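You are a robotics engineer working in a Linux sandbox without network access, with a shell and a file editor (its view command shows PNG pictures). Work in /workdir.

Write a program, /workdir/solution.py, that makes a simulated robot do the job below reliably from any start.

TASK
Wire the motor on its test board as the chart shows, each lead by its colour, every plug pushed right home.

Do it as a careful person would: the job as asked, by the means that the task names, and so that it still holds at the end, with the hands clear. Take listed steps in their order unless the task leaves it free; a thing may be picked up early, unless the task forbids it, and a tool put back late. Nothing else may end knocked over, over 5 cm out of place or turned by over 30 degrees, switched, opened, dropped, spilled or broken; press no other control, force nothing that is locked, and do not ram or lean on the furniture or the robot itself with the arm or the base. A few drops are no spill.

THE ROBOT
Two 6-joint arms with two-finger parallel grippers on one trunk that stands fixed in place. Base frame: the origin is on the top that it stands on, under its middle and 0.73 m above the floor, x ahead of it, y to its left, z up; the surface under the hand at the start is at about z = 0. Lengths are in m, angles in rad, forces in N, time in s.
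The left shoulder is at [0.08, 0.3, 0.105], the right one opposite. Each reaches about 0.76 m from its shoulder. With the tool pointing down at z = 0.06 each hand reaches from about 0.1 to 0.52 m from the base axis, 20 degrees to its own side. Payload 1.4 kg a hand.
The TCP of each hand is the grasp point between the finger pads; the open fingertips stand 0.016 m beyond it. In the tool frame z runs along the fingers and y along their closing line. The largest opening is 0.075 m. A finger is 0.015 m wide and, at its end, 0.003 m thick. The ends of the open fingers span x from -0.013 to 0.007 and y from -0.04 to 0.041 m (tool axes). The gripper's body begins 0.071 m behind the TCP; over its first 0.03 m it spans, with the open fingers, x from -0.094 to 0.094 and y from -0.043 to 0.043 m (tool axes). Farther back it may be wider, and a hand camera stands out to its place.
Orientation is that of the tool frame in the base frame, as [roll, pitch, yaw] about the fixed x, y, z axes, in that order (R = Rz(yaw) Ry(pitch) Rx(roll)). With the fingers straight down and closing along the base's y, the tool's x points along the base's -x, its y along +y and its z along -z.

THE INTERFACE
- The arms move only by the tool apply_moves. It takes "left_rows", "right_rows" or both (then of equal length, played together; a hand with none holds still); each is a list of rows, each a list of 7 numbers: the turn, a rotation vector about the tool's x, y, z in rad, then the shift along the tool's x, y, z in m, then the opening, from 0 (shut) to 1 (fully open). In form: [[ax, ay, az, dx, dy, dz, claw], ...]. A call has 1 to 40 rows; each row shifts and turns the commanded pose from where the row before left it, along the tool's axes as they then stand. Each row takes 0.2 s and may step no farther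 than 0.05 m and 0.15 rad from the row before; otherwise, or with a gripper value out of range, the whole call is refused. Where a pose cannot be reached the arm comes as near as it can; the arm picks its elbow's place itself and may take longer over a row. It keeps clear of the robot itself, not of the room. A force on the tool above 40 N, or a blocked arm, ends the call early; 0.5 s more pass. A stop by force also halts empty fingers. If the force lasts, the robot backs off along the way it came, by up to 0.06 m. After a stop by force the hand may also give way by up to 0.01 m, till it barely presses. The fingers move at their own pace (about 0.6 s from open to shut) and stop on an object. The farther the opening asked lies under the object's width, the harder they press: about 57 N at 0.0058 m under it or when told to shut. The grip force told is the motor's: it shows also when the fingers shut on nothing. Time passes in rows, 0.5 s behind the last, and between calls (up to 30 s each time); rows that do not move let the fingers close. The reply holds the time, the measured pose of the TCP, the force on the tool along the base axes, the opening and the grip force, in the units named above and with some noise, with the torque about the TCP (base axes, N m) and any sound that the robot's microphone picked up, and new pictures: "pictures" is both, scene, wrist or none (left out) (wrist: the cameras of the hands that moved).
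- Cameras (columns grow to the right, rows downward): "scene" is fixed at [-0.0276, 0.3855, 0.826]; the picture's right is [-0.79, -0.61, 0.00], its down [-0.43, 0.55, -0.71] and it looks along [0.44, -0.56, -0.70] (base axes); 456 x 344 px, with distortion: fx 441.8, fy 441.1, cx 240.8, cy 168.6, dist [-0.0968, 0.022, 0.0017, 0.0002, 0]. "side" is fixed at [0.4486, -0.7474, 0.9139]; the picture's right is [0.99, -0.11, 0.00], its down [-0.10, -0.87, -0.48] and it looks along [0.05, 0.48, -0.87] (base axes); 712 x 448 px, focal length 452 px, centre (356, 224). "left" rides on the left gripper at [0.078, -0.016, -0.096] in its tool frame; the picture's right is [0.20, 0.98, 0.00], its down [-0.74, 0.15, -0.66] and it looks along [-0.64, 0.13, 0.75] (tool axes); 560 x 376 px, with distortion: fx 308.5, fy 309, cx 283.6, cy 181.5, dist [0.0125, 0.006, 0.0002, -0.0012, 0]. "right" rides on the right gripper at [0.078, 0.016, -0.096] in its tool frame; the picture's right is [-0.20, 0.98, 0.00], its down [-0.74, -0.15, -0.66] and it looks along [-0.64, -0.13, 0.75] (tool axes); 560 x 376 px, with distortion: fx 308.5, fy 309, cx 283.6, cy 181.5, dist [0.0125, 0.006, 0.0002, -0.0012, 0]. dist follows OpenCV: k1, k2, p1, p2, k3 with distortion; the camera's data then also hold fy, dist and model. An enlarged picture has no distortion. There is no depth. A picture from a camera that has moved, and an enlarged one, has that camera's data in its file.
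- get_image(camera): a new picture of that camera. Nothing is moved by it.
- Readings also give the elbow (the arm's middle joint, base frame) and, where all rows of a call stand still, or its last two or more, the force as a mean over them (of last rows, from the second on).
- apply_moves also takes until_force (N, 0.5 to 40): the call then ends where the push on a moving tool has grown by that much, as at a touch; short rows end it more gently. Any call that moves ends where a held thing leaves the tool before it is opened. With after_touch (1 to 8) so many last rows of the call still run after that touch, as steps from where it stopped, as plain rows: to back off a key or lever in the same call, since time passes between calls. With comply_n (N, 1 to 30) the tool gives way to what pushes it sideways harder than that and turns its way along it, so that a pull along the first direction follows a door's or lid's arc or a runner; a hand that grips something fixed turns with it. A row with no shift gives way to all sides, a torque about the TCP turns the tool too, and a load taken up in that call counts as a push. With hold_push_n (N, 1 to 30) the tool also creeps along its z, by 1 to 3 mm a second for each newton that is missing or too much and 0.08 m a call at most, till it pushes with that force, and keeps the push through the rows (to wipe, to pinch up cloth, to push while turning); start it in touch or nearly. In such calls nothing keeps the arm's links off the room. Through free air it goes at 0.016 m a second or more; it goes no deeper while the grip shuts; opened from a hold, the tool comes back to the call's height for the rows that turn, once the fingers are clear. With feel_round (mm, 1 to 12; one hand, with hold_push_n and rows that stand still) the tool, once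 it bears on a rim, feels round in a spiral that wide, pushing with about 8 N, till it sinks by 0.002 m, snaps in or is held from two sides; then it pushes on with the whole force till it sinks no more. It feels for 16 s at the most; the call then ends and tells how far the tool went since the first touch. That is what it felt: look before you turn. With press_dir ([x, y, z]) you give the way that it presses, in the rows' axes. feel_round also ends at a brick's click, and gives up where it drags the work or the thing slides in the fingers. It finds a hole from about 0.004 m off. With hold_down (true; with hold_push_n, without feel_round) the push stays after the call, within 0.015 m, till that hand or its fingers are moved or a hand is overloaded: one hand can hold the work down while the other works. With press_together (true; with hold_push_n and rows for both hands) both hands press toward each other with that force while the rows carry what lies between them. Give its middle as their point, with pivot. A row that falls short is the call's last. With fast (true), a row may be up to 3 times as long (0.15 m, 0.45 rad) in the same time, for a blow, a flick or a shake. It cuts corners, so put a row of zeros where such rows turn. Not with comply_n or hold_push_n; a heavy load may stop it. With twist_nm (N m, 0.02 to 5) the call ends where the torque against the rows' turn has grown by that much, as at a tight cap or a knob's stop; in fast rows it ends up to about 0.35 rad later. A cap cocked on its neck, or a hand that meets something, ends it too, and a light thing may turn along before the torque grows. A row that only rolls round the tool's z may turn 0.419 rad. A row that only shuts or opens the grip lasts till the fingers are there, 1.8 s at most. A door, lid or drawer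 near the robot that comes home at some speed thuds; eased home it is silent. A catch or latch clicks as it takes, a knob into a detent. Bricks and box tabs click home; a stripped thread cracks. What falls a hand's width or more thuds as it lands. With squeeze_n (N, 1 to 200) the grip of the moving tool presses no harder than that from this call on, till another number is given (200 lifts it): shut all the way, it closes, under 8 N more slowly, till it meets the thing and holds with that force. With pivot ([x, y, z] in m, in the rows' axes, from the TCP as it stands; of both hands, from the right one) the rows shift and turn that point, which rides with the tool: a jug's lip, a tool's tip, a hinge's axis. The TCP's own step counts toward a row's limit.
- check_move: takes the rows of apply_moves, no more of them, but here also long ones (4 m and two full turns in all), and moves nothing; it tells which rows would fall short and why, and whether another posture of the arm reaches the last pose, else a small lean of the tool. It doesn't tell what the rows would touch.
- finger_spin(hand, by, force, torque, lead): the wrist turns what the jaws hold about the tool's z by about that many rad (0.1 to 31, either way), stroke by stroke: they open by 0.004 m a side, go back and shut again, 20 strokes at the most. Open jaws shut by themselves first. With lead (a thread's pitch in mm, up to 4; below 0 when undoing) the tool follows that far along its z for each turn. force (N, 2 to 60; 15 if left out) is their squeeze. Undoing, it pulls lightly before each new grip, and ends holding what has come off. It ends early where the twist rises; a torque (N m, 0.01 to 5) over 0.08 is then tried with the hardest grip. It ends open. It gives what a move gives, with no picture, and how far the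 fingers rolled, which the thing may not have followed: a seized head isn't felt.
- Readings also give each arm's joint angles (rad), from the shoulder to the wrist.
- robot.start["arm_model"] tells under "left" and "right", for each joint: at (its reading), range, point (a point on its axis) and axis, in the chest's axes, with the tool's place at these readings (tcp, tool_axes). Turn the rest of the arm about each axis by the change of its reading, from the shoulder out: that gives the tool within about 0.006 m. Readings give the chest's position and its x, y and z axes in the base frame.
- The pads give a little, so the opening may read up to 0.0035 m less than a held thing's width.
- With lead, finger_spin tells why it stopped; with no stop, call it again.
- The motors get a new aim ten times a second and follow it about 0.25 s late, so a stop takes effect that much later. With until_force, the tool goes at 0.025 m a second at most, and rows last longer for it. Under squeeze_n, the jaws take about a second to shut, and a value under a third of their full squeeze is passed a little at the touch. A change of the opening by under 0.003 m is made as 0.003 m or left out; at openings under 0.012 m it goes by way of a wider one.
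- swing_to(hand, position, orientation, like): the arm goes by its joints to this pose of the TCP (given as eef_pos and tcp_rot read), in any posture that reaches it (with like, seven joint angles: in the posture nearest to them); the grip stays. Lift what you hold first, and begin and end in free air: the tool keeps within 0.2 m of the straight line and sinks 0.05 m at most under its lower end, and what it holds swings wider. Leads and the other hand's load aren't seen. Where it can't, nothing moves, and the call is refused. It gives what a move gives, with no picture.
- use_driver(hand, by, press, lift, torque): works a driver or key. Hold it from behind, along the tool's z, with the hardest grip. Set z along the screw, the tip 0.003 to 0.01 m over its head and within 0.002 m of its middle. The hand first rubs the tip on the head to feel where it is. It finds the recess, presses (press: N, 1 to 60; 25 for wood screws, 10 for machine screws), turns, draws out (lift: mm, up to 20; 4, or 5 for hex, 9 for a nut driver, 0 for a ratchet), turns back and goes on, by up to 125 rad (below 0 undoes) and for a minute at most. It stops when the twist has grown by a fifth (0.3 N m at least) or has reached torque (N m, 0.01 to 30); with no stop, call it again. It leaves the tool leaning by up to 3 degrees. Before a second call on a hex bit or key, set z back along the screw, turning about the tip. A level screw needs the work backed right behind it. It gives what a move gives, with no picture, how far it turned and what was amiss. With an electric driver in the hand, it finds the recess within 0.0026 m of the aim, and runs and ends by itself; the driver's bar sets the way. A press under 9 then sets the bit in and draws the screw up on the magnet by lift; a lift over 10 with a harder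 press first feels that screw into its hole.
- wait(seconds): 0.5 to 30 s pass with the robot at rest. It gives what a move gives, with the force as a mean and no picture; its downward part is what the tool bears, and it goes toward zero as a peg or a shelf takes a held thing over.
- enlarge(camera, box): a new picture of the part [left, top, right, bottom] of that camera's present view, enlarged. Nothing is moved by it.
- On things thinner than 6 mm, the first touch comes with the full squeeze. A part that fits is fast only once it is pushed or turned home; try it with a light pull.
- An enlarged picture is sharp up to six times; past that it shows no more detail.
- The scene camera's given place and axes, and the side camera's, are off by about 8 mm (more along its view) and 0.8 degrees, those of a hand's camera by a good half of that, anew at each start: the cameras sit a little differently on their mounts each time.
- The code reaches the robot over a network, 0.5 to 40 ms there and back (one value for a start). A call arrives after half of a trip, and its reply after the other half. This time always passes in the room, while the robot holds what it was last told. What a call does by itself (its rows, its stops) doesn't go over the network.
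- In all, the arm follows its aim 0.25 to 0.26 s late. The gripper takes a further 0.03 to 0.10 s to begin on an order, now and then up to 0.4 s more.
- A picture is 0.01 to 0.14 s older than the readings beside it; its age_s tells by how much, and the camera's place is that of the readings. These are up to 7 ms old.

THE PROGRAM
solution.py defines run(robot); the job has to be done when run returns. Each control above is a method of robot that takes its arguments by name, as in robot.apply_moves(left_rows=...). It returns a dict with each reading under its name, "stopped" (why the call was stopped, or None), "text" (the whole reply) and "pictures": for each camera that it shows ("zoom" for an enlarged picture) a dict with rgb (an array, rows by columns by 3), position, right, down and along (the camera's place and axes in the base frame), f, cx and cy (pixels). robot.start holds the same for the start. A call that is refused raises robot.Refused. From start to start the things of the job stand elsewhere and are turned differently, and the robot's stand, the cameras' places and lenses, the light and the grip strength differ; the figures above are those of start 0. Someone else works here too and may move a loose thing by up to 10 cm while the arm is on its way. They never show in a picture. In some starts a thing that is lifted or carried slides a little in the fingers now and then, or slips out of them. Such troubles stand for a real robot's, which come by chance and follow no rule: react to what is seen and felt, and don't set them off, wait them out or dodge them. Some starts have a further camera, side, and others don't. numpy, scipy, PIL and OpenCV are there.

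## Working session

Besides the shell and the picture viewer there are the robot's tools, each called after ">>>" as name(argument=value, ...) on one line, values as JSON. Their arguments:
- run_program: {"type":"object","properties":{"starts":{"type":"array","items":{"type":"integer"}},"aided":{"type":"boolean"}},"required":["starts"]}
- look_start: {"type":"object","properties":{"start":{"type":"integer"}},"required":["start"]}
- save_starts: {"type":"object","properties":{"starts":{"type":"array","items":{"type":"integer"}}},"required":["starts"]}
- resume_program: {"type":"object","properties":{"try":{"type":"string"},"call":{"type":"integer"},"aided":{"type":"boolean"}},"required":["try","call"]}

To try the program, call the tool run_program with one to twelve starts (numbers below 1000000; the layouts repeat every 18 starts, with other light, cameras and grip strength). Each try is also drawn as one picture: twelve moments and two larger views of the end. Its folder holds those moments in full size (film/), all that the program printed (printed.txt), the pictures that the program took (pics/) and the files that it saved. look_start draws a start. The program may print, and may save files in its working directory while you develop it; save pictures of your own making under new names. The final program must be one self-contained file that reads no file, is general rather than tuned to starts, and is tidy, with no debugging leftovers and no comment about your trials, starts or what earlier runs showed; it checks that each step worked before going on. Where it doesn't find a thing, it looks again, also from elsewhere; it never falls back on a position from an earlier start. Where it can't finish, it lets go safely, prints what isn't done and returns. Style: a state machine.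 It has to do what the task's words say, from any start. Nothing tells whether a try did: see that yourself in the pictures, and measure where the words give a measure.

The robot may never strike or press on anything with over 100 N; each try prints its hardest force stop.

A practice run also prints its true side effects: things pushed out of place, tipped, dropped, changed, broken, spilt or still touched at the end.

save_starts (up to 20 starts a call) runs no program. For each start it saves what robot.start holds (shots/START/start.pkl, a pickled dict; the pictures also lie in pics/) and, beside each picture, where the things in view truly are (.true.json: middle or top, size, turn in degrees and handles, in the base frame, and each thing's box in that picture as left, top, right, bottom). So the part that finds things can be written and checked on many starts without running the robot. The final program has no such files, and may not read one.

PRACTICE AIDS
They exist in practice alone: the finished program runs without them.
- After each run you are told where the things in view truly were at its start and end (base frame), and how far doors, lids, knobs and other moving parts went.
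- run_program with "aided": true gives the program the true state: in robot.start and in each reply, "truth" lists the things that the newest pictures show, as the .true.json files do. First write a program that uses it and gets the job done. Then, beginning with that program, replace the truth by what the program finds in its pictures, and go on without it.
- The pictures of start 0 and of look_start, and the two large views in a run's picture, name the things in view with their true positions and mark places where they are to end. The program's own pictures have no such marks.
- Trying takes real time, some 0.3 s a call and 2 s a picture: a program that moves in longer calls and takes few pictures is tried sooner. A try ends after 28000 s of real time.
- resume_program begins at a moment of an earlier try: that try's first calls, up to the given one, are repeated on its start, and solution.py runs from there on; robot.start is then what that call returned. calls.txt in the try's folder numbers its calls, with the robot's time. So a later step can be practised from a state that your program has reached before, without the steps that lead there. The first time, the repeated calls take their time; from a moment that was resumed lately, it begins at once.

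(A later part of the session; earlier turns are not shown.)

```bash
cd /workdir; cat s/a_geo* s/e_arm*
```

```text
import numpy as np
import cv2
from scipy import ndimage as ndi
from scipy.optimize import least_squares
from scipy.spatial.transform import Rotation as Rot

UP = np.array([0., 0., 1.])
rad, deg = np.radians, np.degrees


# ---------------------------------------------------------------- geometry
def rotv(v):
    return cv2.Rodrigues(np.asarray(v, float))[0]


def logr(R):
    return Rot.from_matrix(R).as_rotvec()


def frame(R=np.eye(3), p=(0, 0, 0)):
    T = np.eye(4)
    T[:3, :3], T[:3, 3] = R, p
    return T


def twist(x):
    return frame(rotv(x[3:6]), x[:3])


def flat(x, y, yaw, z=0.):
    return twist([x, y, z, 0, 0, yaw])


def inv(T):
    return frame(T[:3, :3].T, -T[:3, :3].T @ T[:3, 3])


def ap(T, P):
    return np.asarray(P) @ T[:3, :3].T + T[:3, 3]


def shifted(T, d):
    return frame(T[:3, :3], T[:3, 3] + d)


def unit(v):
    return np.asarray(v, float) / np.linalg.norm(v, axis=-1, keepdims=True)


def heading(a):
    return np.array([np.cos(a), np.sin(a), 0.])


def bearing(v):
    return np.arctan2(v[1], v[0])


def wrap(a):
    return (a + np.pi) % (2 * np.pi) - np.pi


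def ramp(x, a, b):
    return np.clip((x - a) / (b - a), 0, 1)


def attitude(side, tilt):
    """Tool axes with the camera toward the bearing `side`, leant by `tilt` so that the camera sinks."""
    return rotv(UP * (side + np.pi)) @ rotv([0, -tilt, 0]) @ np.diag([-1., 1., -1.])


# -------------------------------------------------------------- kinematics
SHOULDER, UPPER, FORE, WRIST = (.02, .105), .264, (.245, .06), .074
FLANGE = frame([[0, 0, 1], [0, 1, 0], [-1, 0, 0]], (.1663, 0, -.044))
LINKS = np.array([(0, 0, 0), (SHOULDER[0], 0, SHOULDER[1]), (0, 0, UPPER), (FORE[0], 0, FORE[1]), (WRIST, 0, 0), (0, 0, 0)])
AXES = np.eye(3)[[2, 1, 1, 1, 2, 0]]
Q_LOW = np.array([-2.58, -1.535, -1.535, -1.535, -1.535, -2.059])
Q_HIGH = np.array([2.58, 2.059, 1.483, 1.535, 1.535, 2.059])
ELBOW_STRAIGHT = -.9
STIFFNESS = np.array([80., 80., 80., 15., 10., 10.])


def chain(base, q):
    """Tool pose, joint places and joint axes at the joint angles q."""
    R, p, places, axes = np.eye(3), np.array(base, float), [], []
    for link, axis, angle in zip(LINKS, AXES, q):
        p = p + R @ link
        places.append(p)
        axes.append(R @ axis)
        R = R @ rotv(axis * angle)
    return frame(R, p) @ FLANGE, np.array(places), np.array(axes)


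def solve(base, T):
    """Joint angles for a tool pose, and the room left to the nearest limit (below 0: out of reach)."""
    x, z = T[:3, 0], T[:3, 2]
    w = T[:3, 3] - base - FLANGE[0, 3] * z + FLANGE[2, 3] * x
    yaw = bearing(w)
    out, left = heading(yaw), heading(yaw + np.pi / 2)
    side, pitch = np.arcsin(np.clip(z @ left, -1, 1)), np.arctan2(-z[2], z @ out)
    r = w @ out - WRIST * np.cos(pitch) - SHOULDER[0]
    h = w[2] + WRIST * np.sin(pitch) - SHOULDER[1]
    fore, span = np.hypot(*FORE), np.hypot(r, h)
    bend = np.arccos(np.clip((span ** 2 - UPPER ** 2 - fore ** 2) / (2 * UPPER * fore), -1, 1))
    shoulder = np.arctan2(r, h) - np.arctan2(fore * np.sin(bend), UPPER + fore * np.cos(bend))
    elbow = bend - np.arctan2(*FORE)
    normal = out * np.sin(pitch) + UP * np.cos(pitch)
    roll = np.arctan2(x @ np.cross(normal, z), -x @ normal)
    q = np.array([yaw, shoulder, elbow, wrap(pitch - shoulder - elbow), side, roll])
    return q, min((q - Q_LOW).min(), (Q_HIGH - q).min(), 10 * (UPPER + fore - span))


# ----------------------------------------------------------------- the arm
class Trouble(Exception):
    """A step did not work out."""


FULL_GAP, FINGERTIP = .075, np.array([.0055, .0018, .016])
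MASSES = np.array([1.1, .7, .45, .37, .9])
SAG = np.array([0, .0035, .002, .007, .02, 0])
FRICTION = np.array([[-.004, -.018, -.014, -.011, -.013, -.011], [.005, .012, .01, .013, .013, .013]])
JERKINESS = np.array([.0012, .004, .003, .0025, .002, .002])
SUBSETS = np.array([[k >> j & 1 for j in range(6)] for k in range(1, 64)], bool)


def weight_torques(q):
    T, P, axes = chain(np.zeros(3), q)
    centres = np.array([(P[1] + P[2]) / 2, .3 * P[2] + .7 * P[3], (P[3] + P[4]) / 2, P[4], ap(T, [-.04, 0, -.11])])
    borne = np.triu(np.ones((6, 5)), -1) * MASSES * 9.8
    levers = borne @ centres - borne.sum(1)[:, None] * P
    return axes[:, 1] * levers[:, 0] - axes[:, 0] * levers[:, 1]


class Arm:
    """One arm. Its q and T are the true ones as far as calibration knows them; `read` and `aim` are the motors'."""

    def __init__(self, robot, hand):
        self.robot, self.hand = robot, hand
        self.base = np.array([.06, .3 if hand == 'left' else -.3, 0.])
        self.offset, self.sag, self.lag, self.spring = np.zeros(6), SAG, FRICTION.copy(), np.zeros(6)
        self.note(robot.start)
        self.lens = View(robot.start['pictures'][hand])
        self.given_mount = inv(self.read_pose) @ self.lens.T
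        self.mount, self.aim, self.gap, self.load = self.given_mount, None, self.span, np.zeros((0, 4))

    def note(self, reply):
        self.reply = reply
        self.read_pose = frame(Rot.from_euler('xyz', reply[self.hand + '_tcp_rot']).as_matrix(), reply[self.hand + '_eef_pos'])
        self.read = solve(self.base, self.read_pose)[0]
        self.span, self.squeeze = reply[self.hand + '_finger_gap'], reply[self.hand + '_gripper_force']

    def error(self, q):
        return self.offset + self.sag * weight_torques(q)

    @property
    def q(self):
        return self.read + self.error(self.read + self.offset)

    @property
    def T(self):
        return self.pose(self.q)

    def pose(self, q):
        return chain(self.base, q)[0]

    def reach(self, T, margin=.04):
        """Joint angles for a tool pose, or None."""
        q = solve(self.base, T)[0]
        motors = q - self.error(q) if q[2] > ELBOW_STRAIGHT else q + 9
        return q if min((motors - Q_LOW).min(), (Q_HIGH - motors).min()) > margin else None

    def lean(self, T, point=np.zeros(3)):
        """Joint angles that bring a point of the tool where T has it, leaning outward as little as need be."""
        at = ap(T, point)
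        for tilt in rad(np.arange(0, 110, 3)):
            R = rotv(heading(bearing(at - self.base) - np.pi / 2) * tilt) @ T[:3, :3]
            q = self.reach(frame(R, at - R @ point))
            if q is not None:
                return q
        return None

    @property
    def eye(self):
        return ap(self.T, self.mount[:3, 3])

    def look(self, at=None, width=.09):
        """A picture of the hand's camera, enlarged round the point `at` of the tool if one is given."""
        if at is None:
            view = View(self.robot.get_image(camera=self.hand)['pictures'][self.hand])
        else:
            P = ap(inv(self.mount), at)
            if not self.lens.holds(self.lens.project(P), -20):
                raise Trouble('what is to be looked at is out of sight')
            half = self.lens.size / self.lens.size[0] * self.lens.f[0] * width / P[2] / 2
            half *= min(1, (self.lens.size / half).min() / 2)
            middle = np.clip(self.lens.project(P), half, self.lens.size - half)
            view = View(self.robot.enlarge(camera=self.hand, box=np.r_[middle - half, middle + half].astype(int).tolist())['pictures']['zoom'])
        view.T = self.T @ self.mount
        balls = np.r_[fingers(self.span), PALM[:6]]
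        balls[:, :3] = ap(inv(self.mount), balls[:, :3])
        view.hide([balls[:-6:2], balls[1:-6:2], balls[-6:]])
        return view

    # ---- motion
    def anchor(self):
        """Make the commanded pose the one that the arm has now."""
        self.aim, self.spring = self.read.copy(), np.zeros(6)
        self.note(self.robot.swing_to(hand=self.hand, position=self.read_pose[:3, 3].tolist(),
                                      orientation=Rot.from_matrix(self.read_pose[:3, :3]).as_euler('xyz').tolist()))

    def send(self, aims, pace=1., rest=2, **options):
        """Command the motors through these joint angles."""
        if self.aim is None:
            self.anchor()
        rows, claw = [], float(np.clip(self.gap / FULL_GAP, 0, 1))
        for aim in np.clip(np.reshape(aims, (-1, 6)), Q_LOW + .002, Q_HIGH - .002):
            count = 1
            while True:
                poses = [self.pose(q) for q in np.linspace(self.aim, aim, count + 1)]
                steps = np.array([[*logr(d[:3, :3]), *d[:3, 3], claw] for d in (inv(a) @ b for a, b in zip(poses, poses[1:]))])
                excess = max(np.linalg.norm(steps[:, :3], axis=1).max() / .12, np.linalg.norm(steps[:, 3:6], axis=1).max() / .035) / pace
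                if excess <= 1:
                    break
                count = max(count + 1, int(count * excess))
            rows, self.aim = rows + steps.tolist(), aim
        rows += [[0.] * 6 + [claw]] * rest
        heard, astray = '', False
        for i in range(0, len(rows), 40):
            call = {self.hand + '_rows': rows[i:i + 40]}
            try:
                astray |= len(aims) > 0 and 'fall short' in self.robot.check_move(**call)['text']
                self.note(self.robot.apply_moves(**call, **options))
            except self.robot.Refused as why:
                self.aim = None
                raise Trouble(f'a move was refused: {why}')
            heard += self.reply['text']
            if self.reply['stopped']:
                self.aim = None
                raise Trouble(f'a move was stopped: {self.reply["stopped"]}')
        if astray:
            P('  ASTRAY', self.robot.calls)  #D
            self.aim = None
        return heard

    def bend(self, q, point, force):
        """How far the motors' aim must lie ahead for a point of the tool to push with a force."""
        T, places, axes = chain(self.base, q)
        return np.cross(axes, ap(T, point) - places) @ force / STIFFNESS

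    def follow(self, way, push=None, point=np.zeros(3), **options):
        """Go through joint angles, with each motor's aim ahead by as much as its friction holds it back.

        `push` gives for each of them a force that the arm's springs are to put on `point` of the tool."""
        if self.aim is None:
            self.anchor()
        start = at = self.read
        aims, lead, sense = [], self.aim - at - self.spring, np.zeros(6)
        lead = np.clip(lead, self.lag[0] - .015, self.lag[1] + .015)
        for q, force in zip(way, np.broadcast_to(np.zeros(3) if push is None else push, (len(way), 3))):
            step = q - self.error(q) - at
            sense = np.where(np.abs(step) > .001, np.sign(step), sense)
            ahead = np.where(sense > 0, self.lag[1], np.where(sense < 0, self.lag[0], lead))
            ahead = np.where((np.abs(step) < .015) & (sense * lead > sense * ahead), lead, ahead)
            aims += [at + ahead + self.spring] * bool(np.abs(ahead - lead).max() > .01)
            self.spring = self.bend(q, point, force)
            at, lead = at + step, ahead
            aims.append(at + lead + self.spring)
        heard = self.send(aims, **options)
        if push is None and self.aim is not None:
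            behind = self.aim - self.read
            if (behind < FRICTION[0] - .02).any() or (behind > FRICTION[1] + .02).any():
                self.aim = None
            else:
                behind = np.clip(behind, FRICTION - .012, FRICTION + .012)
                self.lag += .3 * (behind - self.lag) * [sense < 0, sense > 0] * (np.abs(self.read - start) > .01)
        return heard

    def miss(self, T, point, lever):
        now = self.T
        return np.r_[ap(T, point) - ap(now, point), lever * logr(T[:3, :3] @ now[:3, :3].T)]

    def settle(self, T, point, within=.001, lever=.04, upright=1., tries=8):
        """Bring a point of the tool where T has it, by those joints that can be trusted with the step."""
        weights = np.array([1, 1, upright, 1, 1, 1])
        for _ in range(tries):
            miss = weights * self.miss(T, point, lever)
            if np.linalg.norm(miss) < within:
                break
            now, places, axes = chain(self.base, self.q)
            J = weights[:, None] * np.r_[np.cross(axes, ap(now, point) - places).T, lever * axes.T]
            steps = np.linalg.pinv(J * SUBSETS[:, None], 1e-3) @ miss
            risk = ((steps @ J.T - miss) ** 2).sum(1) + SUBSETS @ (JERKINESS ** 2 * (J ** 2).sum(0))
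            self.follow([self.q + steps[risk.argmin()]], rest=1)
        return np.linalg.norm(weights * self.miss(T, point, lever))

    def line(self, T, point=np.zeros(3), step=.015):
        """Joint angles along the straight way of a point of the tool to the pose T."""
        now = self.T
        a, b, turn = ap(now, point), ap(T, point), logr(T[:3, :3] @ now[:3, :3].T)
        way = []
        for t in np.linspace(0, 1, 2 + int(np.linalg.norm(b - a) / step + np.linalg.norm(turn) / .2))[1:]:
            R = rotv(t * turn) @ now[:3, :3]
            way.append(self.lean(frame(R, a + t * (b - a) - R @ point), point))
        if any(q is None for q in way):
            raise Trouble('a straight way is out of reach')
        return way

    def grip(self, gap, force=200):
        self.gap = gap
        self.send([], rest=5, squeeze_n=force)

    # ---- keeping clear
    def balls(self, q, gap, laden=True):
        """Balls that stand for fingers, load, hand and links, and how many of them ride with the tool."""
        T, P, axes = chain(self.base, q)
        tool = np.r_[fingers(gap), self.load[:None if laden else 0], PALM, [(.087, self.mount[1, 3], -.106, .018)]]
        elbow = P[2] + rotv(axes[2] * (q[1] + q[2])) @ UP * FORE[1]
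        links = np.r_[[P[4] + .07 * axes[4], P[4], P[3]], np.linspace(P[3], elbow, 5)[1:], np.linspace(P[2], P[1], 4)[:2]]
        return np.r_[np.c_[ap(T, tool[:, :3]), tool[:, 3]], np.c_[links, np.full(len(links), .042)]], len(tool)

    def own_room(self, balls):
        """The least clearance of some balls from the arm's own base."""
        P = balls[:, :3] - self.base
        return (np.hypot(np.maximum(np.hypot(P[:, 0], P[:, 1]) - .07, 0), np.maximum(P[:, 2] - .17, 0)) - balls[:, 3]).min()

    def room(self, q, solids, gap=None, floor=0., laden=True):
        """The least clearance of the arm from the solids, the table and its own base. Fingertips may come down to `floor`."""
        balls, count = self.balls(q, max(self.gap, self.span) if gap is None else gap, laden)
        above = balls[:, 2] - np.where(np.arange(len(balls)) < 8, floor, 0)
        return min((np.minimum(distances(solids, balls[:, :3]), above) - balls[:, 3]).min(), self.own_room(balls[:count]))

    def route(self, goal, solids, margin=.015, floor=.01, leash=None):
        """A short way to the joint angles `goal` that keeps clear of the solids and within the `leash` (a place and a length)."""
        ends = [self.q, goal]
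        least = [self.room(q, solids, floor=floor) - .003 for q in ends]
        spots = [self.pose(q)[:3, 3] for q in ends]
        slack = leash and max(leash[1], *np.linalg.norm(spots - leash[0], axis=1) + .015)

        def clear(a, b, widening):
            for t in np.random.default_rng(0).permutation(np.linspace(0, 1, 3 + int(np.abs(b - a).max() / .035))):
                q = a + t * (b - a)
                at = self.pose(q)[:3, 3]
                need = min(margin, *(room + widening * np.linalg.norm(at - spot) for room, spot in zip(least, spots)))
                if self.room(q, solids, floor=floor) < need or leash and np.linalg.norm(at - leash[0]) > slack:
                    return False
            return True

        def length(way):
            marks = np.array([ap(self.pose(q), [(0, 0, 0), (.08, 0, -.1), (-.04, 0, -.2)]) for q in way])
            return np.linalg.norm(np.diff(marks, axis=0), axis=2).sum()

        def exits(q, widening):
            T = self.pose(q)
            home = unit((self.base - T[:3, 3]) * [1, 1, 0])
            stops = [self.lean(shifted(T, d * way)) for d in (.03, .07, .12, .18) for way in (UP, -T[:3, 2], UP + home)]
            stops += [self.lean(shifted(T, .1 * way + .05 * UP)) for way in (np.cross(UP, home), np.cross(home, UP), -home)]
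            return [[]] + [[stop] for stop in stops if stop is not None and clear(q, stop, widening)]

        folded = [[[(ends[0][0] + goal[0]) / 2, -.4, .35, 1.1, 0, (ends[0][5] + goal[5]) / 2]],
                  [[ends[0][0], -.4, .35, 1.1, 0, ends[0][5]], [goal[0], -.4, .35, 1.1, 0, goal[5]]]]
        for widening in (.15, .02, 0):
            if clear(*ends, widening):
                return [goal]
            first, last = (exits(q, widening) for q in ends)
            for way in sorted((np.array([ends[0], *a, *middle, *b, goal]) for a in first for b in last for middle in [[]] + folded), key=length):
                if all(clear(a, b, widening) for a, b in zip(way, way[1:])):
                    return list(way[1:])
        raise Trouble('no clear way')
```

```bash
cd /workdir; cat s/h_plans*
```

```text
# ------------------------------------------------------------------- plans
GRIP_BACK, LEAD_REACH = .038, .3
OPEN_TO_LOOK, OPEN_TO_PASS = .045, .028
WORK_ANGLE, UPRIGHT_ANGLE, WALL_HEIGHT = rad(29), rad(12), .028


def held_plug(angle, ahead=GRIP_BACK):
    axis = np.array([np.sin(angle), 0, np.cos(angle)])
    return Plug(GRIP_POINT + ahead * axis, axis)


def plug_balls(plug):
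    return np.c_[plug.at(np.array([.003, .023, .033, .043])), [.003, .007, .007, .007]]


def plug_solid(plug):
    middle = plug.at(MIDDLE)
    return solid(flat(*middle[:2], bearing(plug.axis)), (-.02, .028, 0, 0), middle[2] + .004, rounding=.005)


def camera_pose(arm, target, side, tilt, distance):
    """The tool's pose that has `target` in the picture a little above the fingertips."""
    R = attitude(side, tilt)
    return frame(R, target - R @ (distance * unit([-.4, 0, .92]) + arm.mount[:3, 3]))


def in_sight(eye, target, solids):
    return distances(solids, target + np.linspace(.04, .9, 40)[:, None] * (eye - target)).min() > 0


def vantage(arm, target, solids, screens, used, distance, best_tilt):
    """Joint angles from which the hand's camera sees `target`, away from the eyes already `used`; None if there are none."""
    options = []
    for turn in np.arange(-1.8, 1.9, .3):
        for tilt in np.arange(-.5, 1., .1):
            for far in distance * np.array([.75, 1, 1.3, 1.7]):
                T = camera_pose(arm, target, bearing(arm.base - target) + turn, tilt, far)
                eye = ap(T, arm.mount[:3, 3])
                apart = min([np.linalg.norm(eye - other) for other in used] + [.15])
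                options.append((abs(tilt - best_tilt) + .15 * abs(turn) + 4 * abs(far - distance) - 8 * apart, T, eye))
    for _, T, eye in sorted(options, key=lambda option: option[0]):
        q = arm.reach(T, .06)
        if q is not None and T[2, 3] > .09 and arm.room(q, solids, OPEN_TO_LOOK) > .025 and in_sight(eye, target, screens):
            return q
    return None


class Grasp:
    """A way to take a lying plug: its pin toward the camera (+1) or away (-1), and the tool's skew, roll and tilt."""

    def __init__(self, way, skew, roll, tilt):
        self.way, self.skew, self.roll, self.tilt = way, rad(skew), rad(roll), rad(tilt)
        self.square = abs(roll) <= 15 and abs(skew) <= 12 and abs(tilt) <= 35
        self.cost = 1.5 * abs(roll) + .7 * abs(tilt + 5) + 1.2 * abs(skew) + 35 * (way < 0) + 15 * (tilt > 15) + 70 * (not self.square)
        self.gap = OPEN_TO_PASS + .03 * abs(self.skew)

    def pose(self, plug):
        along = bearing(plug.axis) + self.skew
        R = rotv(heading(along) * self.roll) @ attitude(along + np.pi * (self.way < 0), self.tilt)
        return frame(R, plug.at(GRIP_BACK) - R @ GRIP_POINT)


GRASPS = sorted((Grasp(way, skew, roll, tilt) for way in (1, -1) for skew in range(-36, 37, 12) for roll in range(-40, 41, 5)
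                 for tilt in range(-35, 46, 5)), key=lambda grasp: grasp.cost)


def plan_grasp(arm, plug, solids, failed=()):
    """The best way for this arm to take a lying plug, unlike the tool poses that have `failed`, and its cost; or None."""
    least, enough = (-.003, 0) if plug.at(GRIP_BACK)[2] > .02 else (.002, .009)
    best = (None, np.inf)
    for grasp in GRASPS:
        if grasp.cost >= best[1]:
            break
        T = grasp.pose(plug)
        q = arm.reach(T, .05)
        if q is not None and arm.reach(shifted(T, -.03 * T[:3, 2])) is not None:
            room = arm.room(q, solids, grasp.gap, -.02)
            alike = sum(np.linalg.norm(D[:3, 3]) < .02 and np.linalg.norm(logr(D[:3, :3])) < rad(20) for D in (inv(T) @ F for F in failed))
            if room > least:
                best = min(best, (grasp, grasp.cost + 12000 * max(enough - room, 0) + 30 * alike), key=lambda option: option[1])
    return best


class Rearing:
    """Turning a held plug about its tip, which rests at `spot` on a wall that lies ahead along `toward`.

    The plug's lean from the vertical goes from `lean` to UPRIGHT_ANGLE, the tool's tilt from `tilt` to `last_tilt`."""

    def __init__(self, spot, toward, held, steepest):
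        self.spot, self.toward, self.last_tilt = spot, toward, WORK_ANGLE - UPRIGHT_ANGLE
        self.length = (held.tip - GRIP_POINT) @ held.axis - PIN_RADIUS
        self.lean = min(grip_angle(held) - self.last_tilt, steepest)
        self.tilt = grip_angle(held) - self.lean

    def pose(self, lean, tilt):
        """The hand rises a little faster than the arc, so that the tip slides up the wall and does not jam."""
        R, rise = attitude(bearing(self.toward), tilt), .006 * (self.lean - lean)
        return frame(R, self.spot + rise * UP + self.length * (UP * np.cos(lean) - self.toward * np.sin(lean)) - R @ GRIP_POINT)

    def poses(self):
        return [self.pose(lean, self.tilt) for lean in (self.lean, min(self.lean, rad(35)))] + [self.pose(UPRIGHT_ANGLE, self.last_tilt)]


def plan_rearing(arm, held, B, solids, near):
    """The best place on the outer wall of a block, close to `near`, for rearing the held plug; or None."""
    sites = [(x, y, turn) for x, turn, block in ((BLOCKS[0][0], 0, BLOCKS[0]), (BLOCKS[2][1], np.pi, BLOCKS[2]))
             for y in np.arange(block[2] + .016, block[3] - .015, .011)]
    sites += [(x, block[2], np.pi / 2) for block in BLOCKS for x in np.arange(block[0] + .016, block[1] - .015, .012)]
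    options = []
    for x, y, turn in sites:
        for skew in rad([0, -15, 15]):
            for steepest in rad([66, 72]):
                rearing = Rearing(ap(B, [x, y, WALL_HEIGHT] - PIN_RADIUS * heading(turn)), B[:3, :3] @ heading(turn + skew), held, steepest)
                options.append((.5 * np.linalg.norm(rearing.spot - .05 * rearing.toward - near) + .25 * abs(skew) + .3 * steepest, rearing))
    best = (np.inf, None)
    for cost, rearing in sorted(options, key=lambda option: option[0]):
        if cost > best[0]:
            break
        way = [arm.reach(T, .06) for T in rearing.poses()]
        if all(q is not None for q in way) and np.linalg.norm(rearing.spot - near) < LEAD_REACH - .04:
            room = min(arm.room(q, solids, laden=False) for q in way)
            if room > .001:
                best = min(best, (cost + 8 * max(.008 - room, 0), rearing), key=lambda option: option[0])
    return best[1]


def plugging_pose(held, hole, up, side):
    """The tool's pose that has the held plug along `up` with its tip at `hole`, and the camera toward the bearing `side`."""
    R = attitude(side, grip_angle(held))
    R = rotv(np.cross(R @ held.axis, -up)) @ R
    return frame(R, hole - R @ held.tip)


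def plan_plugging(arm, held, hole, solids):
    """The bearing of the camera for putting the held plug into a socket; None if the plug is held too much askew."""
    best = (np.inf, None)
    for turn in rad(np.arange(-100, 101, 10)):
        side = bearing(arm.base - hole) + turn
        way = [arm.reach(plugging_pose(held, hole + height * UP, UP, side), .07) for height in (.02, -PIN_LENGTH)]
        if all(q is not None for q in way):
            bend = arm.bend(way[1], held.tip, -28 * UP)
            balls, count = arm.balls(way[1] + bend, 0)
            room = min(arm.room(way[1], solids, OPEN_TO_PASS, laden=False), arm.own_room(balls[:count]))
            cost = abs(turn) + 100 * max(.012 - room, 0) + 2 * np.linalg.norm(bend[3:])
            if room > .001 and cost < best[0] and (Q_LOW < way[1] + bend).all() and (way[1] + bend < Q_HIGH).all():
                best = (cost, side)
    return best[1]
```

```bash
cd /workdir; sed -n 1,330p s/i_job.py
```

```text
# ------------------------------------------------------------------ the job
ORDER = ('brown', 'blue', 'green', 'red', 'white')
HOIST, PROUD, SURE, ROUND, ROUNDS = .54, .0015, 1.48, 8, 3
IN_HAND = np.array([.012, 0, .022])
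AROUND = [(.27, .03, 0), (.3, .22, 0), (.27, -.16, 0), (.06, -.22, 0), (-.3, -.08, 0), (-.3, .14, 0), (0, 0, 0), (-.47, .05, 0), (.46, .05, 0)]


class Job:
    """The state machine. Each state is a method that returns the next one, or raises Trouble."""

    def __init__(self, robot):
        self.robot = robot
        self.arms = [Arm(robot, hand) for hand in ('left', 'right')]
        self.arm = self.worker = self.B = self.C = self.wiring = self.held = self.anchor = self.landed = None
        self.calibrated, self.views, self.seated, self.eyes = [], [], {}, []
        self.loose, self.tries = {colour: [] for colour in COLOURS}, dict.fromkeys(COLOURS, 0)
        self.looks, self.presses = dict.fromkeys(SOCKETS, 0), dict.fromkeys(SOCKETS, 0)
        self.setbacks, self.socket, self.proud = 0, None, set()
        self.fixtures = [post(np.eye(4), (.02, 0), .032, 1.), post(np.eye(4), (.02, 0), .05, .03)]
        self.fixtures += [cube(picture['position'], .07) for name, picture in robot.start['pictures'].items() if name in ('scene', 'side')]

    # ---- what stands in the room
    def other(self):
        return self.arms[self.arm is self.arms[0]]

    def standing(self, height):
        return [post(self.B, SOCKETS[name], BODY_RADIUS, height) for name in self.seated if name != self.socket]

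    def solids(self, wires=.09):
        """All that the moving arm must keep clear of; seated plugs count up to the height `wires`."""
        other = self.other()
        chart = [solid(self.B, (-.28, .28, .125, .45), .28)] if self.C is None else chart_solids(self.C)
        limbs = [cube(ball[:3], ball[3]) for ball in other.balls(other.q, FULL_GAP)[0][::-2]]
        return np.array(self.fixtures + [post(np.eye(4), other.base, .07, .17)] + board_solids(self.B) + chart + limbs + self.standing(wires))

    def clutter(self):
        """The solids together with the loose plugs."""
        return np.array([*self.solids(), *(plug_solid(plug) for plugs in self.loose.values() for plug in plugs)])

    def hole(self, name):
        return ap(self.B, [*SOCKETS[name], TOP])

    def ends(self, colour):
        """A lead's sockets, the one nearer to the board's edge first."""
        return sorted(self.wiring[colour], key=lambda name: -abs(SOCKETS[name][0]))

    # ---- moving
    def travel(self, q, floor=.02, pace=1., rest=3):
        if q is None:
            raise Trouble('a place is out of reach')
        leash = (self.anchor, LEAD_REACH) if self.held and self.anchor is not None else None
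        self.arm.follow(self.arm.route(q, self.solids(.12), floor=floor, leash=leash), pace=pace, rest=rest)

    def shift(self, by, pace=.5, rest=3):
        self.arm.follow(self.arm.line(shifted(self.arm.T, by)), pace=pace, rest=rest)

    def over(self, at, height):
        """Joint angles that have the hand over a place, leaning no more than it must."""
        out = (at - self.arm.base) * [1, 1, 0]
        at = self.arm.base + unit(out) * np.clip(np.linalg.norm(out), .2 + .2 * height, .62 - .2 * height) + height * UP
        return self.arm.lean(frame(attitude(bearing(-out), 0), at))

    def hold(self, plug):
        self.held = plug
        self.arm.load = np.zeros((0, 4)) if plug is None else plug_balls(plug)

    def grips(self):
        return self.arm.gap == 0 and .008 < self.arm.span < .0135

    def let_go(self):
        self.arm.grip(OPEN_TO_PASS)
        self.hold(None)
        self.shift(.05 * unit(3 * UP - self.arm.T[:3, 2]))

    def park(self):
        q = np.array([self.arm.q[0], -.55, .35, 1., 0, 0])
        self.travel(q, rest=0)
        self.travel(np.r_[np.sign(self.arm.base[1]) * .6, q[1:]])

    def use(self, arm):
        """Make this the moving arm, after the other one has been put out of its way."""
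        if arm is not self.arm:
            self.arm = self.arms[arm is self.arms[0]]
            self.park()
            self.arm = arm
        if arm not in self.calibrated:
            self.calibrate()

    # ---- seeing
    def face(self, target, distance, best_tilt=-.1):
        """Bring the hand's camera where it sees a place, from elsewhere than lately; tells whether that could be done."""
        self.arm.gap = .015
        q = vantage(self.arm, target, self.solids(.16), self.solids(TOP), self.eyes[-6:], distance, best_tilt)
        if q is not None:
            self.travel(q, floor=.06)
            self.eyes.append(self.arm.eye)
        return q is not None

    def calibrate(self):
        """Look at the board from many sides, and learn from that how the arm's readings err."""
        arm, start, rng, sights, views = self.arm, self.B, np.random.default_rng(0), [], []
        arm.gap = FULL_GAP
        while len(sights) < 8:
            if len(views) > 24:
                raise Trouble('the board is not seen well enough')
            solids, wary, options = self.solids(.16), len(sights) < 2, []
            for _ in range(600):
                target = ap(self.B, [rng.uniform(-.1, .12), rng.uniform(-.1, -.03), TOP])
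                q = arm.reach(camera_pose(arm, target, bearing(arm.base - target) + rng.uniform(-1.7, 1.7), rng.uniform(0, .7),
                                          rng.uniform(.28 if wary else .19, .42)), .1)
                if q is not None and arm.room(q, solids, floor=.08) > (.03 if wary else .02):
                    novelty = min([np.linalg.norm((q - read) * [2, 1, 1, 1, 2, 1]) for read, _ in views] + [9])
                    options.append((novelty - .4 * np.linalg.norm(q - arm.q), q))
            if not options:
                raise Trouble('no place to look at the board from')
            arm.follow(arm.route(max(options, key=lambda option: option[0])[1], solids, .03 if wary else .015, .06), rest=4)
            view = arm.look()
            views.append((arm.read, view))
            CB = match_discs(view, inv(view.T) @ self.B, .06 if len(sights) < 3 else .025)
            if CB is not None:
                CB, covariance, rims = fit_edges(view, CB, .01)
                if (rims > .6).sum() >= 3:
                    sights.append((arm.read, view, CB, covariance))
                    self.B, misfit, tips = calibrate(arm, sights, start, .002 if self.calibrated else .015)
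        P('cal', arm.hand, len(views), round(misfit, 2), tips, deg(arm.offset), self.B[:2, 3], deg(bearing(self.B[:, 0])))  #D
        for read, view in views:
            view.T = arm.pose(read + arm.error(read + arm.offset)) @ arm.mount
            self.views.append(view)
        if self.calibrated:
            self.B = start
        self.calibrated.append(arm)

    def survey(self):
        """Bring the places of the loose plugs up to date from a new picture; returns those of the lead in work that it shows."""
        view, seen = self.arm.look(), {}
        supports, screens = np.array(board_solids(self.B)), np.array(chart_solids(self.C)[:1] + self.standing(.09))
        for colour, known in self.loose.items():
            count = sum(name not in self.seated for name in self.wiring[colour])
            seen[colour] = [plug for plug in find_loose(view, colour, supports, screens) if plug.score > 1.2][:count] if count else []
            hidden = [plug for plug in known if np.isnan(view.sample(view.pixels(plug.at(np.array([[0, MIDDLE]]))))).any()
                      and all(np.linalg.norm(plug.tip - other.tip) > .015 for other in seen[colour])]
            self.loose[colour] = (seen[colour] + hidden)[:count]
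        import sys; keep(sys._getframe(1).f_code.co_name.replace('refine', 'near'), self, loose={c: [(p.tip, p.axis, p.score) for p in ps] for c, ps in seen.items()})  #D
        return seen[self.colour]

    def refine(self, within):
        """Find the plug that is to be picked again, now from close by and `within` a distance of its place; None if it is not seen."""
        def moved(plug):
            return np.linalg.norm(plug.at(MIDDLE) - self.plug.at(MIDDLE))

        plug = min((plug for plug in self.survey() if moved(plug) < within), key=moved, default=None)
        rough = plug or self.plug
        fit = fit_loose(self.arm.look(ap(inv(self.arm.T), rough.at(.027)), .11), rough)
        P('  lying', plug is not None, (rough.at(MIDDLE) - self.plug.at(MIDDLE)) * 1000, round(deg(wrap(bearing(rough.axis) - bearing(self.plug.axis)))), round(rough.score, 2), 'fit', (fit.at(MIDDLE) - rough.at(MIDDLE)) * 1000, deg([wrap(bearing(fit.axis) - bearing(rough.axis)), fit.axis[2]]), round(fit.score, 2))  #D
        keep('lying', self, rough=(rough.tip, rough.axis), fit=(fit.tip, fit.axis))  #D
        return fit if fit.score > .45 and np.linalg.norm(fit.at(MIDDLE) - rough.at(MIDDLE)) < .025 else plug

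    def look_in_hand(self):
        if not self.grips():
            raise Trouble('the plug is gone from the fingers')
        return self.arm.look(IN_HAND, .1)

    def measure_held(self, *views):
        """Find the plug between the fingers; the views since it last moved there count together."""
        mount = self.arm.mount
        plug = find_held(views, mount, self.colour, [self.held])
        P('  held', plug.tip * 1000, deg([grip_angle(plug), plug.axis[1]]), round(plug.score, 2)); keep('held', self, held=(plug.tip, plug.axis), before=(self.held.tip, self.held.axis), views=[slim(v) for v in views[:-1]])  #D
        joint = self.held_views and find_held([*self.held_views[:2], *views], mount, self.colour, [self.held], [])
        if joint: P('  joint', joint.tip * 1000, deg([grip_angle(joint), joint.axis[1]]), round(joint.score, 2))  #D
        if joint and joint.score > plug.score - .08:
            plug, self.held_views = joint, [*self.held_views, *views]
        else:
            self.held_views = list(views)
        if plug.score < .6:
            raise Trouble('the plug in the hand is not seen')
        self.hold(plug)

    def board_here(self, least=.9):
        """The board's pose as the hand's camera has it now, and how much of each socket's rim is seen."""
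        view = self.arm.look()
        CB, _, rims = fit_edges(view, inv(view.T) @ self.B, .004)
        if (rims > .6).sum() < 2:
            moved = match_discs(view, inv(view.T) @ self.B, .02)
            if moved is not None:
                CB, _, rims = max((CB, _, rims), fit_edges(view, moved, .004), key=lambda fit: fit[2].sum())
        keep('board', self, CB=CB)  #D
        if rims[rims > .25].sum() < least:
            raise Trouble('the sockets are not seen')
        P('  board', (ap(view.T @ CB, [*SOCKETS[self.socket or 'E'], TOP]) - self.hole(self.socket or 'E')) * 1000, deg(logr((view.T @ CB @ inv(self.B))[:3, :3])), ' '.join(f'{r * 10:.0f}' for r in rims))  #D
        return view.T @ CB, dict(zip(SOCKETS, rims))

    def standing_out(self, board, name):
        """How far the plug in a socket stands out of it; None if that is not to be seen from here."""
        home = Plug(ap(board, [*SOCKETS[name], TOP - PIN_LENGTH]), -board[:3, 2])
        out, score = fit_standing(self.arm.look(ap(inv(self.arm.T), home.at(MIDDLE))), self.seated[name], home)
        P('  out', name, round(out * 1000, 1), round(score, 2)); keep('seated', self, home=(home.tip, home.axis), fit=(home.at(out), home.axis), name=name)  #D
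        return out if score > .45 else None

    # ---- the states: getting ready
    def find_board(self):
        cameras = [name for name in ('scene', 'side') if name in self.robot.start['pictures']]
        camera = cameras[self.setbacks % len(cameras)]
        self.B = search_board(View(self.robot.get_image(camera=camera)['pictures'][camera]))[1]
        self.worker = min(self.arms, key=lambda arm: np.linalg.norm(arm.base - self.B[:3, 3]))
        self.use(self.worker)
        return self.read_chart

    def read_chart(self):
        """Find the chart in the pictures taken so far, and look at it till its lines are plain."""
        self.C, views = search_chart(self.views, self.B)[1], []
        for across in (0, -.08, .08, 0, -.08, .08):
            self.face(ap(self.C @ CHART_FACE, [across, .15, .02]), .38, .5)
            views.append(self.arm.look())
            score, self.C = search_chart(self.views + views, self.B)
            self.wiring = read_chart(views[-3:], self.C) or read_chart(self.views + views, self.C)
            P('chart', round(score, 2), ap(self.C, [0, .0965, 0]), deg(bearing(self.C[:, 0])), self.wiring, read_chart(views, self.C) is not None)  #D
            REC.append(dict(tag='chart', views=[slim(v) for v in views], B=self.B))  #D
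            if self.wiring:
                self.setbacks = 0
                return self.choose
        raise Trouble('the chart is not read')

    def choose(self):
        """Take up the next open socket; a lead that has had many tries waits till the others have had theirs."""
        todo = [(colour, name) for colour in ORDER for name in self.ends(colour)
                if name not in self.seated and self.tries[colour] < ROUND * ROUNDS]
        for name in self.proud & set(self.seated):
            if self.presses[name] < 3:
                self.socket, self.anchor = name, None
                return self.reseat
        if not todo:
            self.anchor = None
            return self.inspect
        colour, socket = min(todo, key=lambda item: self.tries[item[0]] // ROUND)
        if socket != self.socket:
            self.setbacks, self.eyes, self.failed = 0, [], []
        self.colour, self.socket = colour, socket
        self.tries[colour] += 1
        self.anchor = next((self.hole(name) + .04 * UP for name in self.wiring[colour] if name in self.seated), None)
        return self.seek

    # ---- the states: fetching a plug
    def seek(self):
        """Look for a loose plug of the lead: where it was last, then all round the board."""
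        self.use(self.worker)
        places = [plug.at(MIDDLE) for plug in self.loose[self.colour][:1]]
        around = [at for at in ap(self.B, AROUND) if self.anchor is None or np.linalg.norm(at - self.anchor) < .45]
        doubtful = []
        for place in places + sorted(around, key=lambda at: np.linalg.norm(at - (places + around)[0])):
            for distance in (.28, .18):
                seen = self.face(place, distance) and self.survey()
                if not seen:
                    break
                if seen[0].score > SURE:
                    return self.plan
                doubtful, place = doubtful + seen[:1] * (distance < .2), seen[0].at(MIDDLE)
        if not doubtful:
            raise Trouble(f'no loose {self.colour} plug is seen')
        self.loose[self.colour] = [max(doubtful, key=lambda plug: plug.score)]
        return self.plan

    def elbow_room(self, plug):
        """From the place where a plug is gripped to the nearest other loose plug's axis."""
        others = [other.at(np.linspace(0, .055, 12)) for plugs in self.loose.values() for other in plugs
                  if np.linalg.norm(other.at(MIDDLE) - plug.at(MIDDLE)) > .008]
        return np.linalg.norm((np.reshape(others, (-1, 3)) - plug.at(GRIP_BACK))[:, :2], axis=1).min(initial=1)

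    def plan(self):
        """Settle which plug is taken, by which arm and how."""
        options = []
        for arm in (self.worker, self.other()):
            solids = self.solids() if arm is self.worker else np.array(board_solids(self.B) + chart_solids(self.C) + self.standing(.09))
            for plug in self.loose[self.colour]:
                grasp, cost = plan_grasp(arm, plug, solids, self.failed)
                cost += np.interp(self.elbow_room(plug), [.012, .028], [40, 0]) + np.interp(plug.score, [1.2, 1.5], [60, 0])
                options += [(cost + 110 * (arm is not self.worker), arm, plug, grasp)] if grasp else []
            if any(option[0] < 130 for option in options):
                break
        if not options:
            raise Trouble(f'the {self.colour} plug is out of reach')
        _, arm, self.plug, self.grasp = min(options, key=lambda option: option[0])
        P('  plan', arm.hand, ap(inv(self.B), self.plug.at(MIDDLE)), round(deg(bearing(self.B[:3, :3].T @ self.plug.axis))), round(self.plug.score, 2), self.grasp.way, deg([self.grasp.skew, self.grasp.roll, self.grasp.tilt]), round(_))  #D
        self.use(arm)
        return self.approach

    def approach(self):
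        """Go over the plug, till a look from there finds it where it was thought to be."""
        arm = self.arm
        for _ in range(3):
            T = self.grasp.pose(self.plug)
            arm.gap = OPEN_TO_LOOK
            self.travel(arm.lean(shifted(T, -.065 * T[:3, 2])))
            plug = self.refine(.13)
            grasp = plug and plan_grasp(arm, plug, self.solids(), self.failed)[0]
            if not grasp:
                break
            self.plug, self.grasp = plug, grasp
            change = inv(T) @ grasp.pose(plug)
            if np.linalg.norm(change[:3, 3]) < .02 and np.linalg.norm(logr(change[:3, :3])) < rad(25):
                return self.pick
        raise Trouble('the plug is not where it was')

    def pick(self):
        arm, grasp = self.arm, self.grasp
        T = grasp.pose(self.plug)
        arm.follow(arm.line(shifted(T, -.028 * T[:3, 2])), pace=.6, rest=3)
        plug = self.refine(.015) or self.plug
        T = grasp.pose(plug)
        arm.gap = np.clip(self.elbow_room(plug) - .003, grasp.gap - .01, grasp.gap)
        arm.settle(shifted(T, -.014 * T[:3, 2]), GRIP_POINT, .0015, upright=.5)
        arm.follow(arm.line(shifted(T, -.002 * UP), step=.005), push=-2 * UP, pace=.3)
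        P('  gap', arm.gap, arm.miss(T, GRIP_POINT, 0)[:3] * 1000)  #D
        self.failed.append(T)
        if arm.miss(T, GRIP_POINT, 0)[2] < -.0075:
            self.shift(.035 * UP)
            raise Trouble('the fingers do not get down to the plug')
        arm.grip(0)
        lying = plug.moved(inv(arm.T))
        P('  grip', arm.span, lying.at(GRIP_BACK) * 1000, round(deg(grip_angle(lying))))  #D
        self.shift(.035 * UP)
        film(self); arm.look(np.array([0, 0, .01]), .12); keep('picked', self)  #D
        if not self.grips():
            raise Trouble('the grip missed the plug')
        self.hold(held_plug(grip_angle(lying), np.clip((lying.tip - GRIP_POINT) @ lying.axis, .03, .044)))
        self.plug, self.upright, self.rearings, self.failed = plug, False, 0, []
        self.loose[self.colour] = [other for other in self.loose[self.colour] if np.linalg.norm(other.tip - plug.tip) > .01][:self.anchor is None]
        if self.anchor is None and self.landed != self.colour:
            return self.hoist
```

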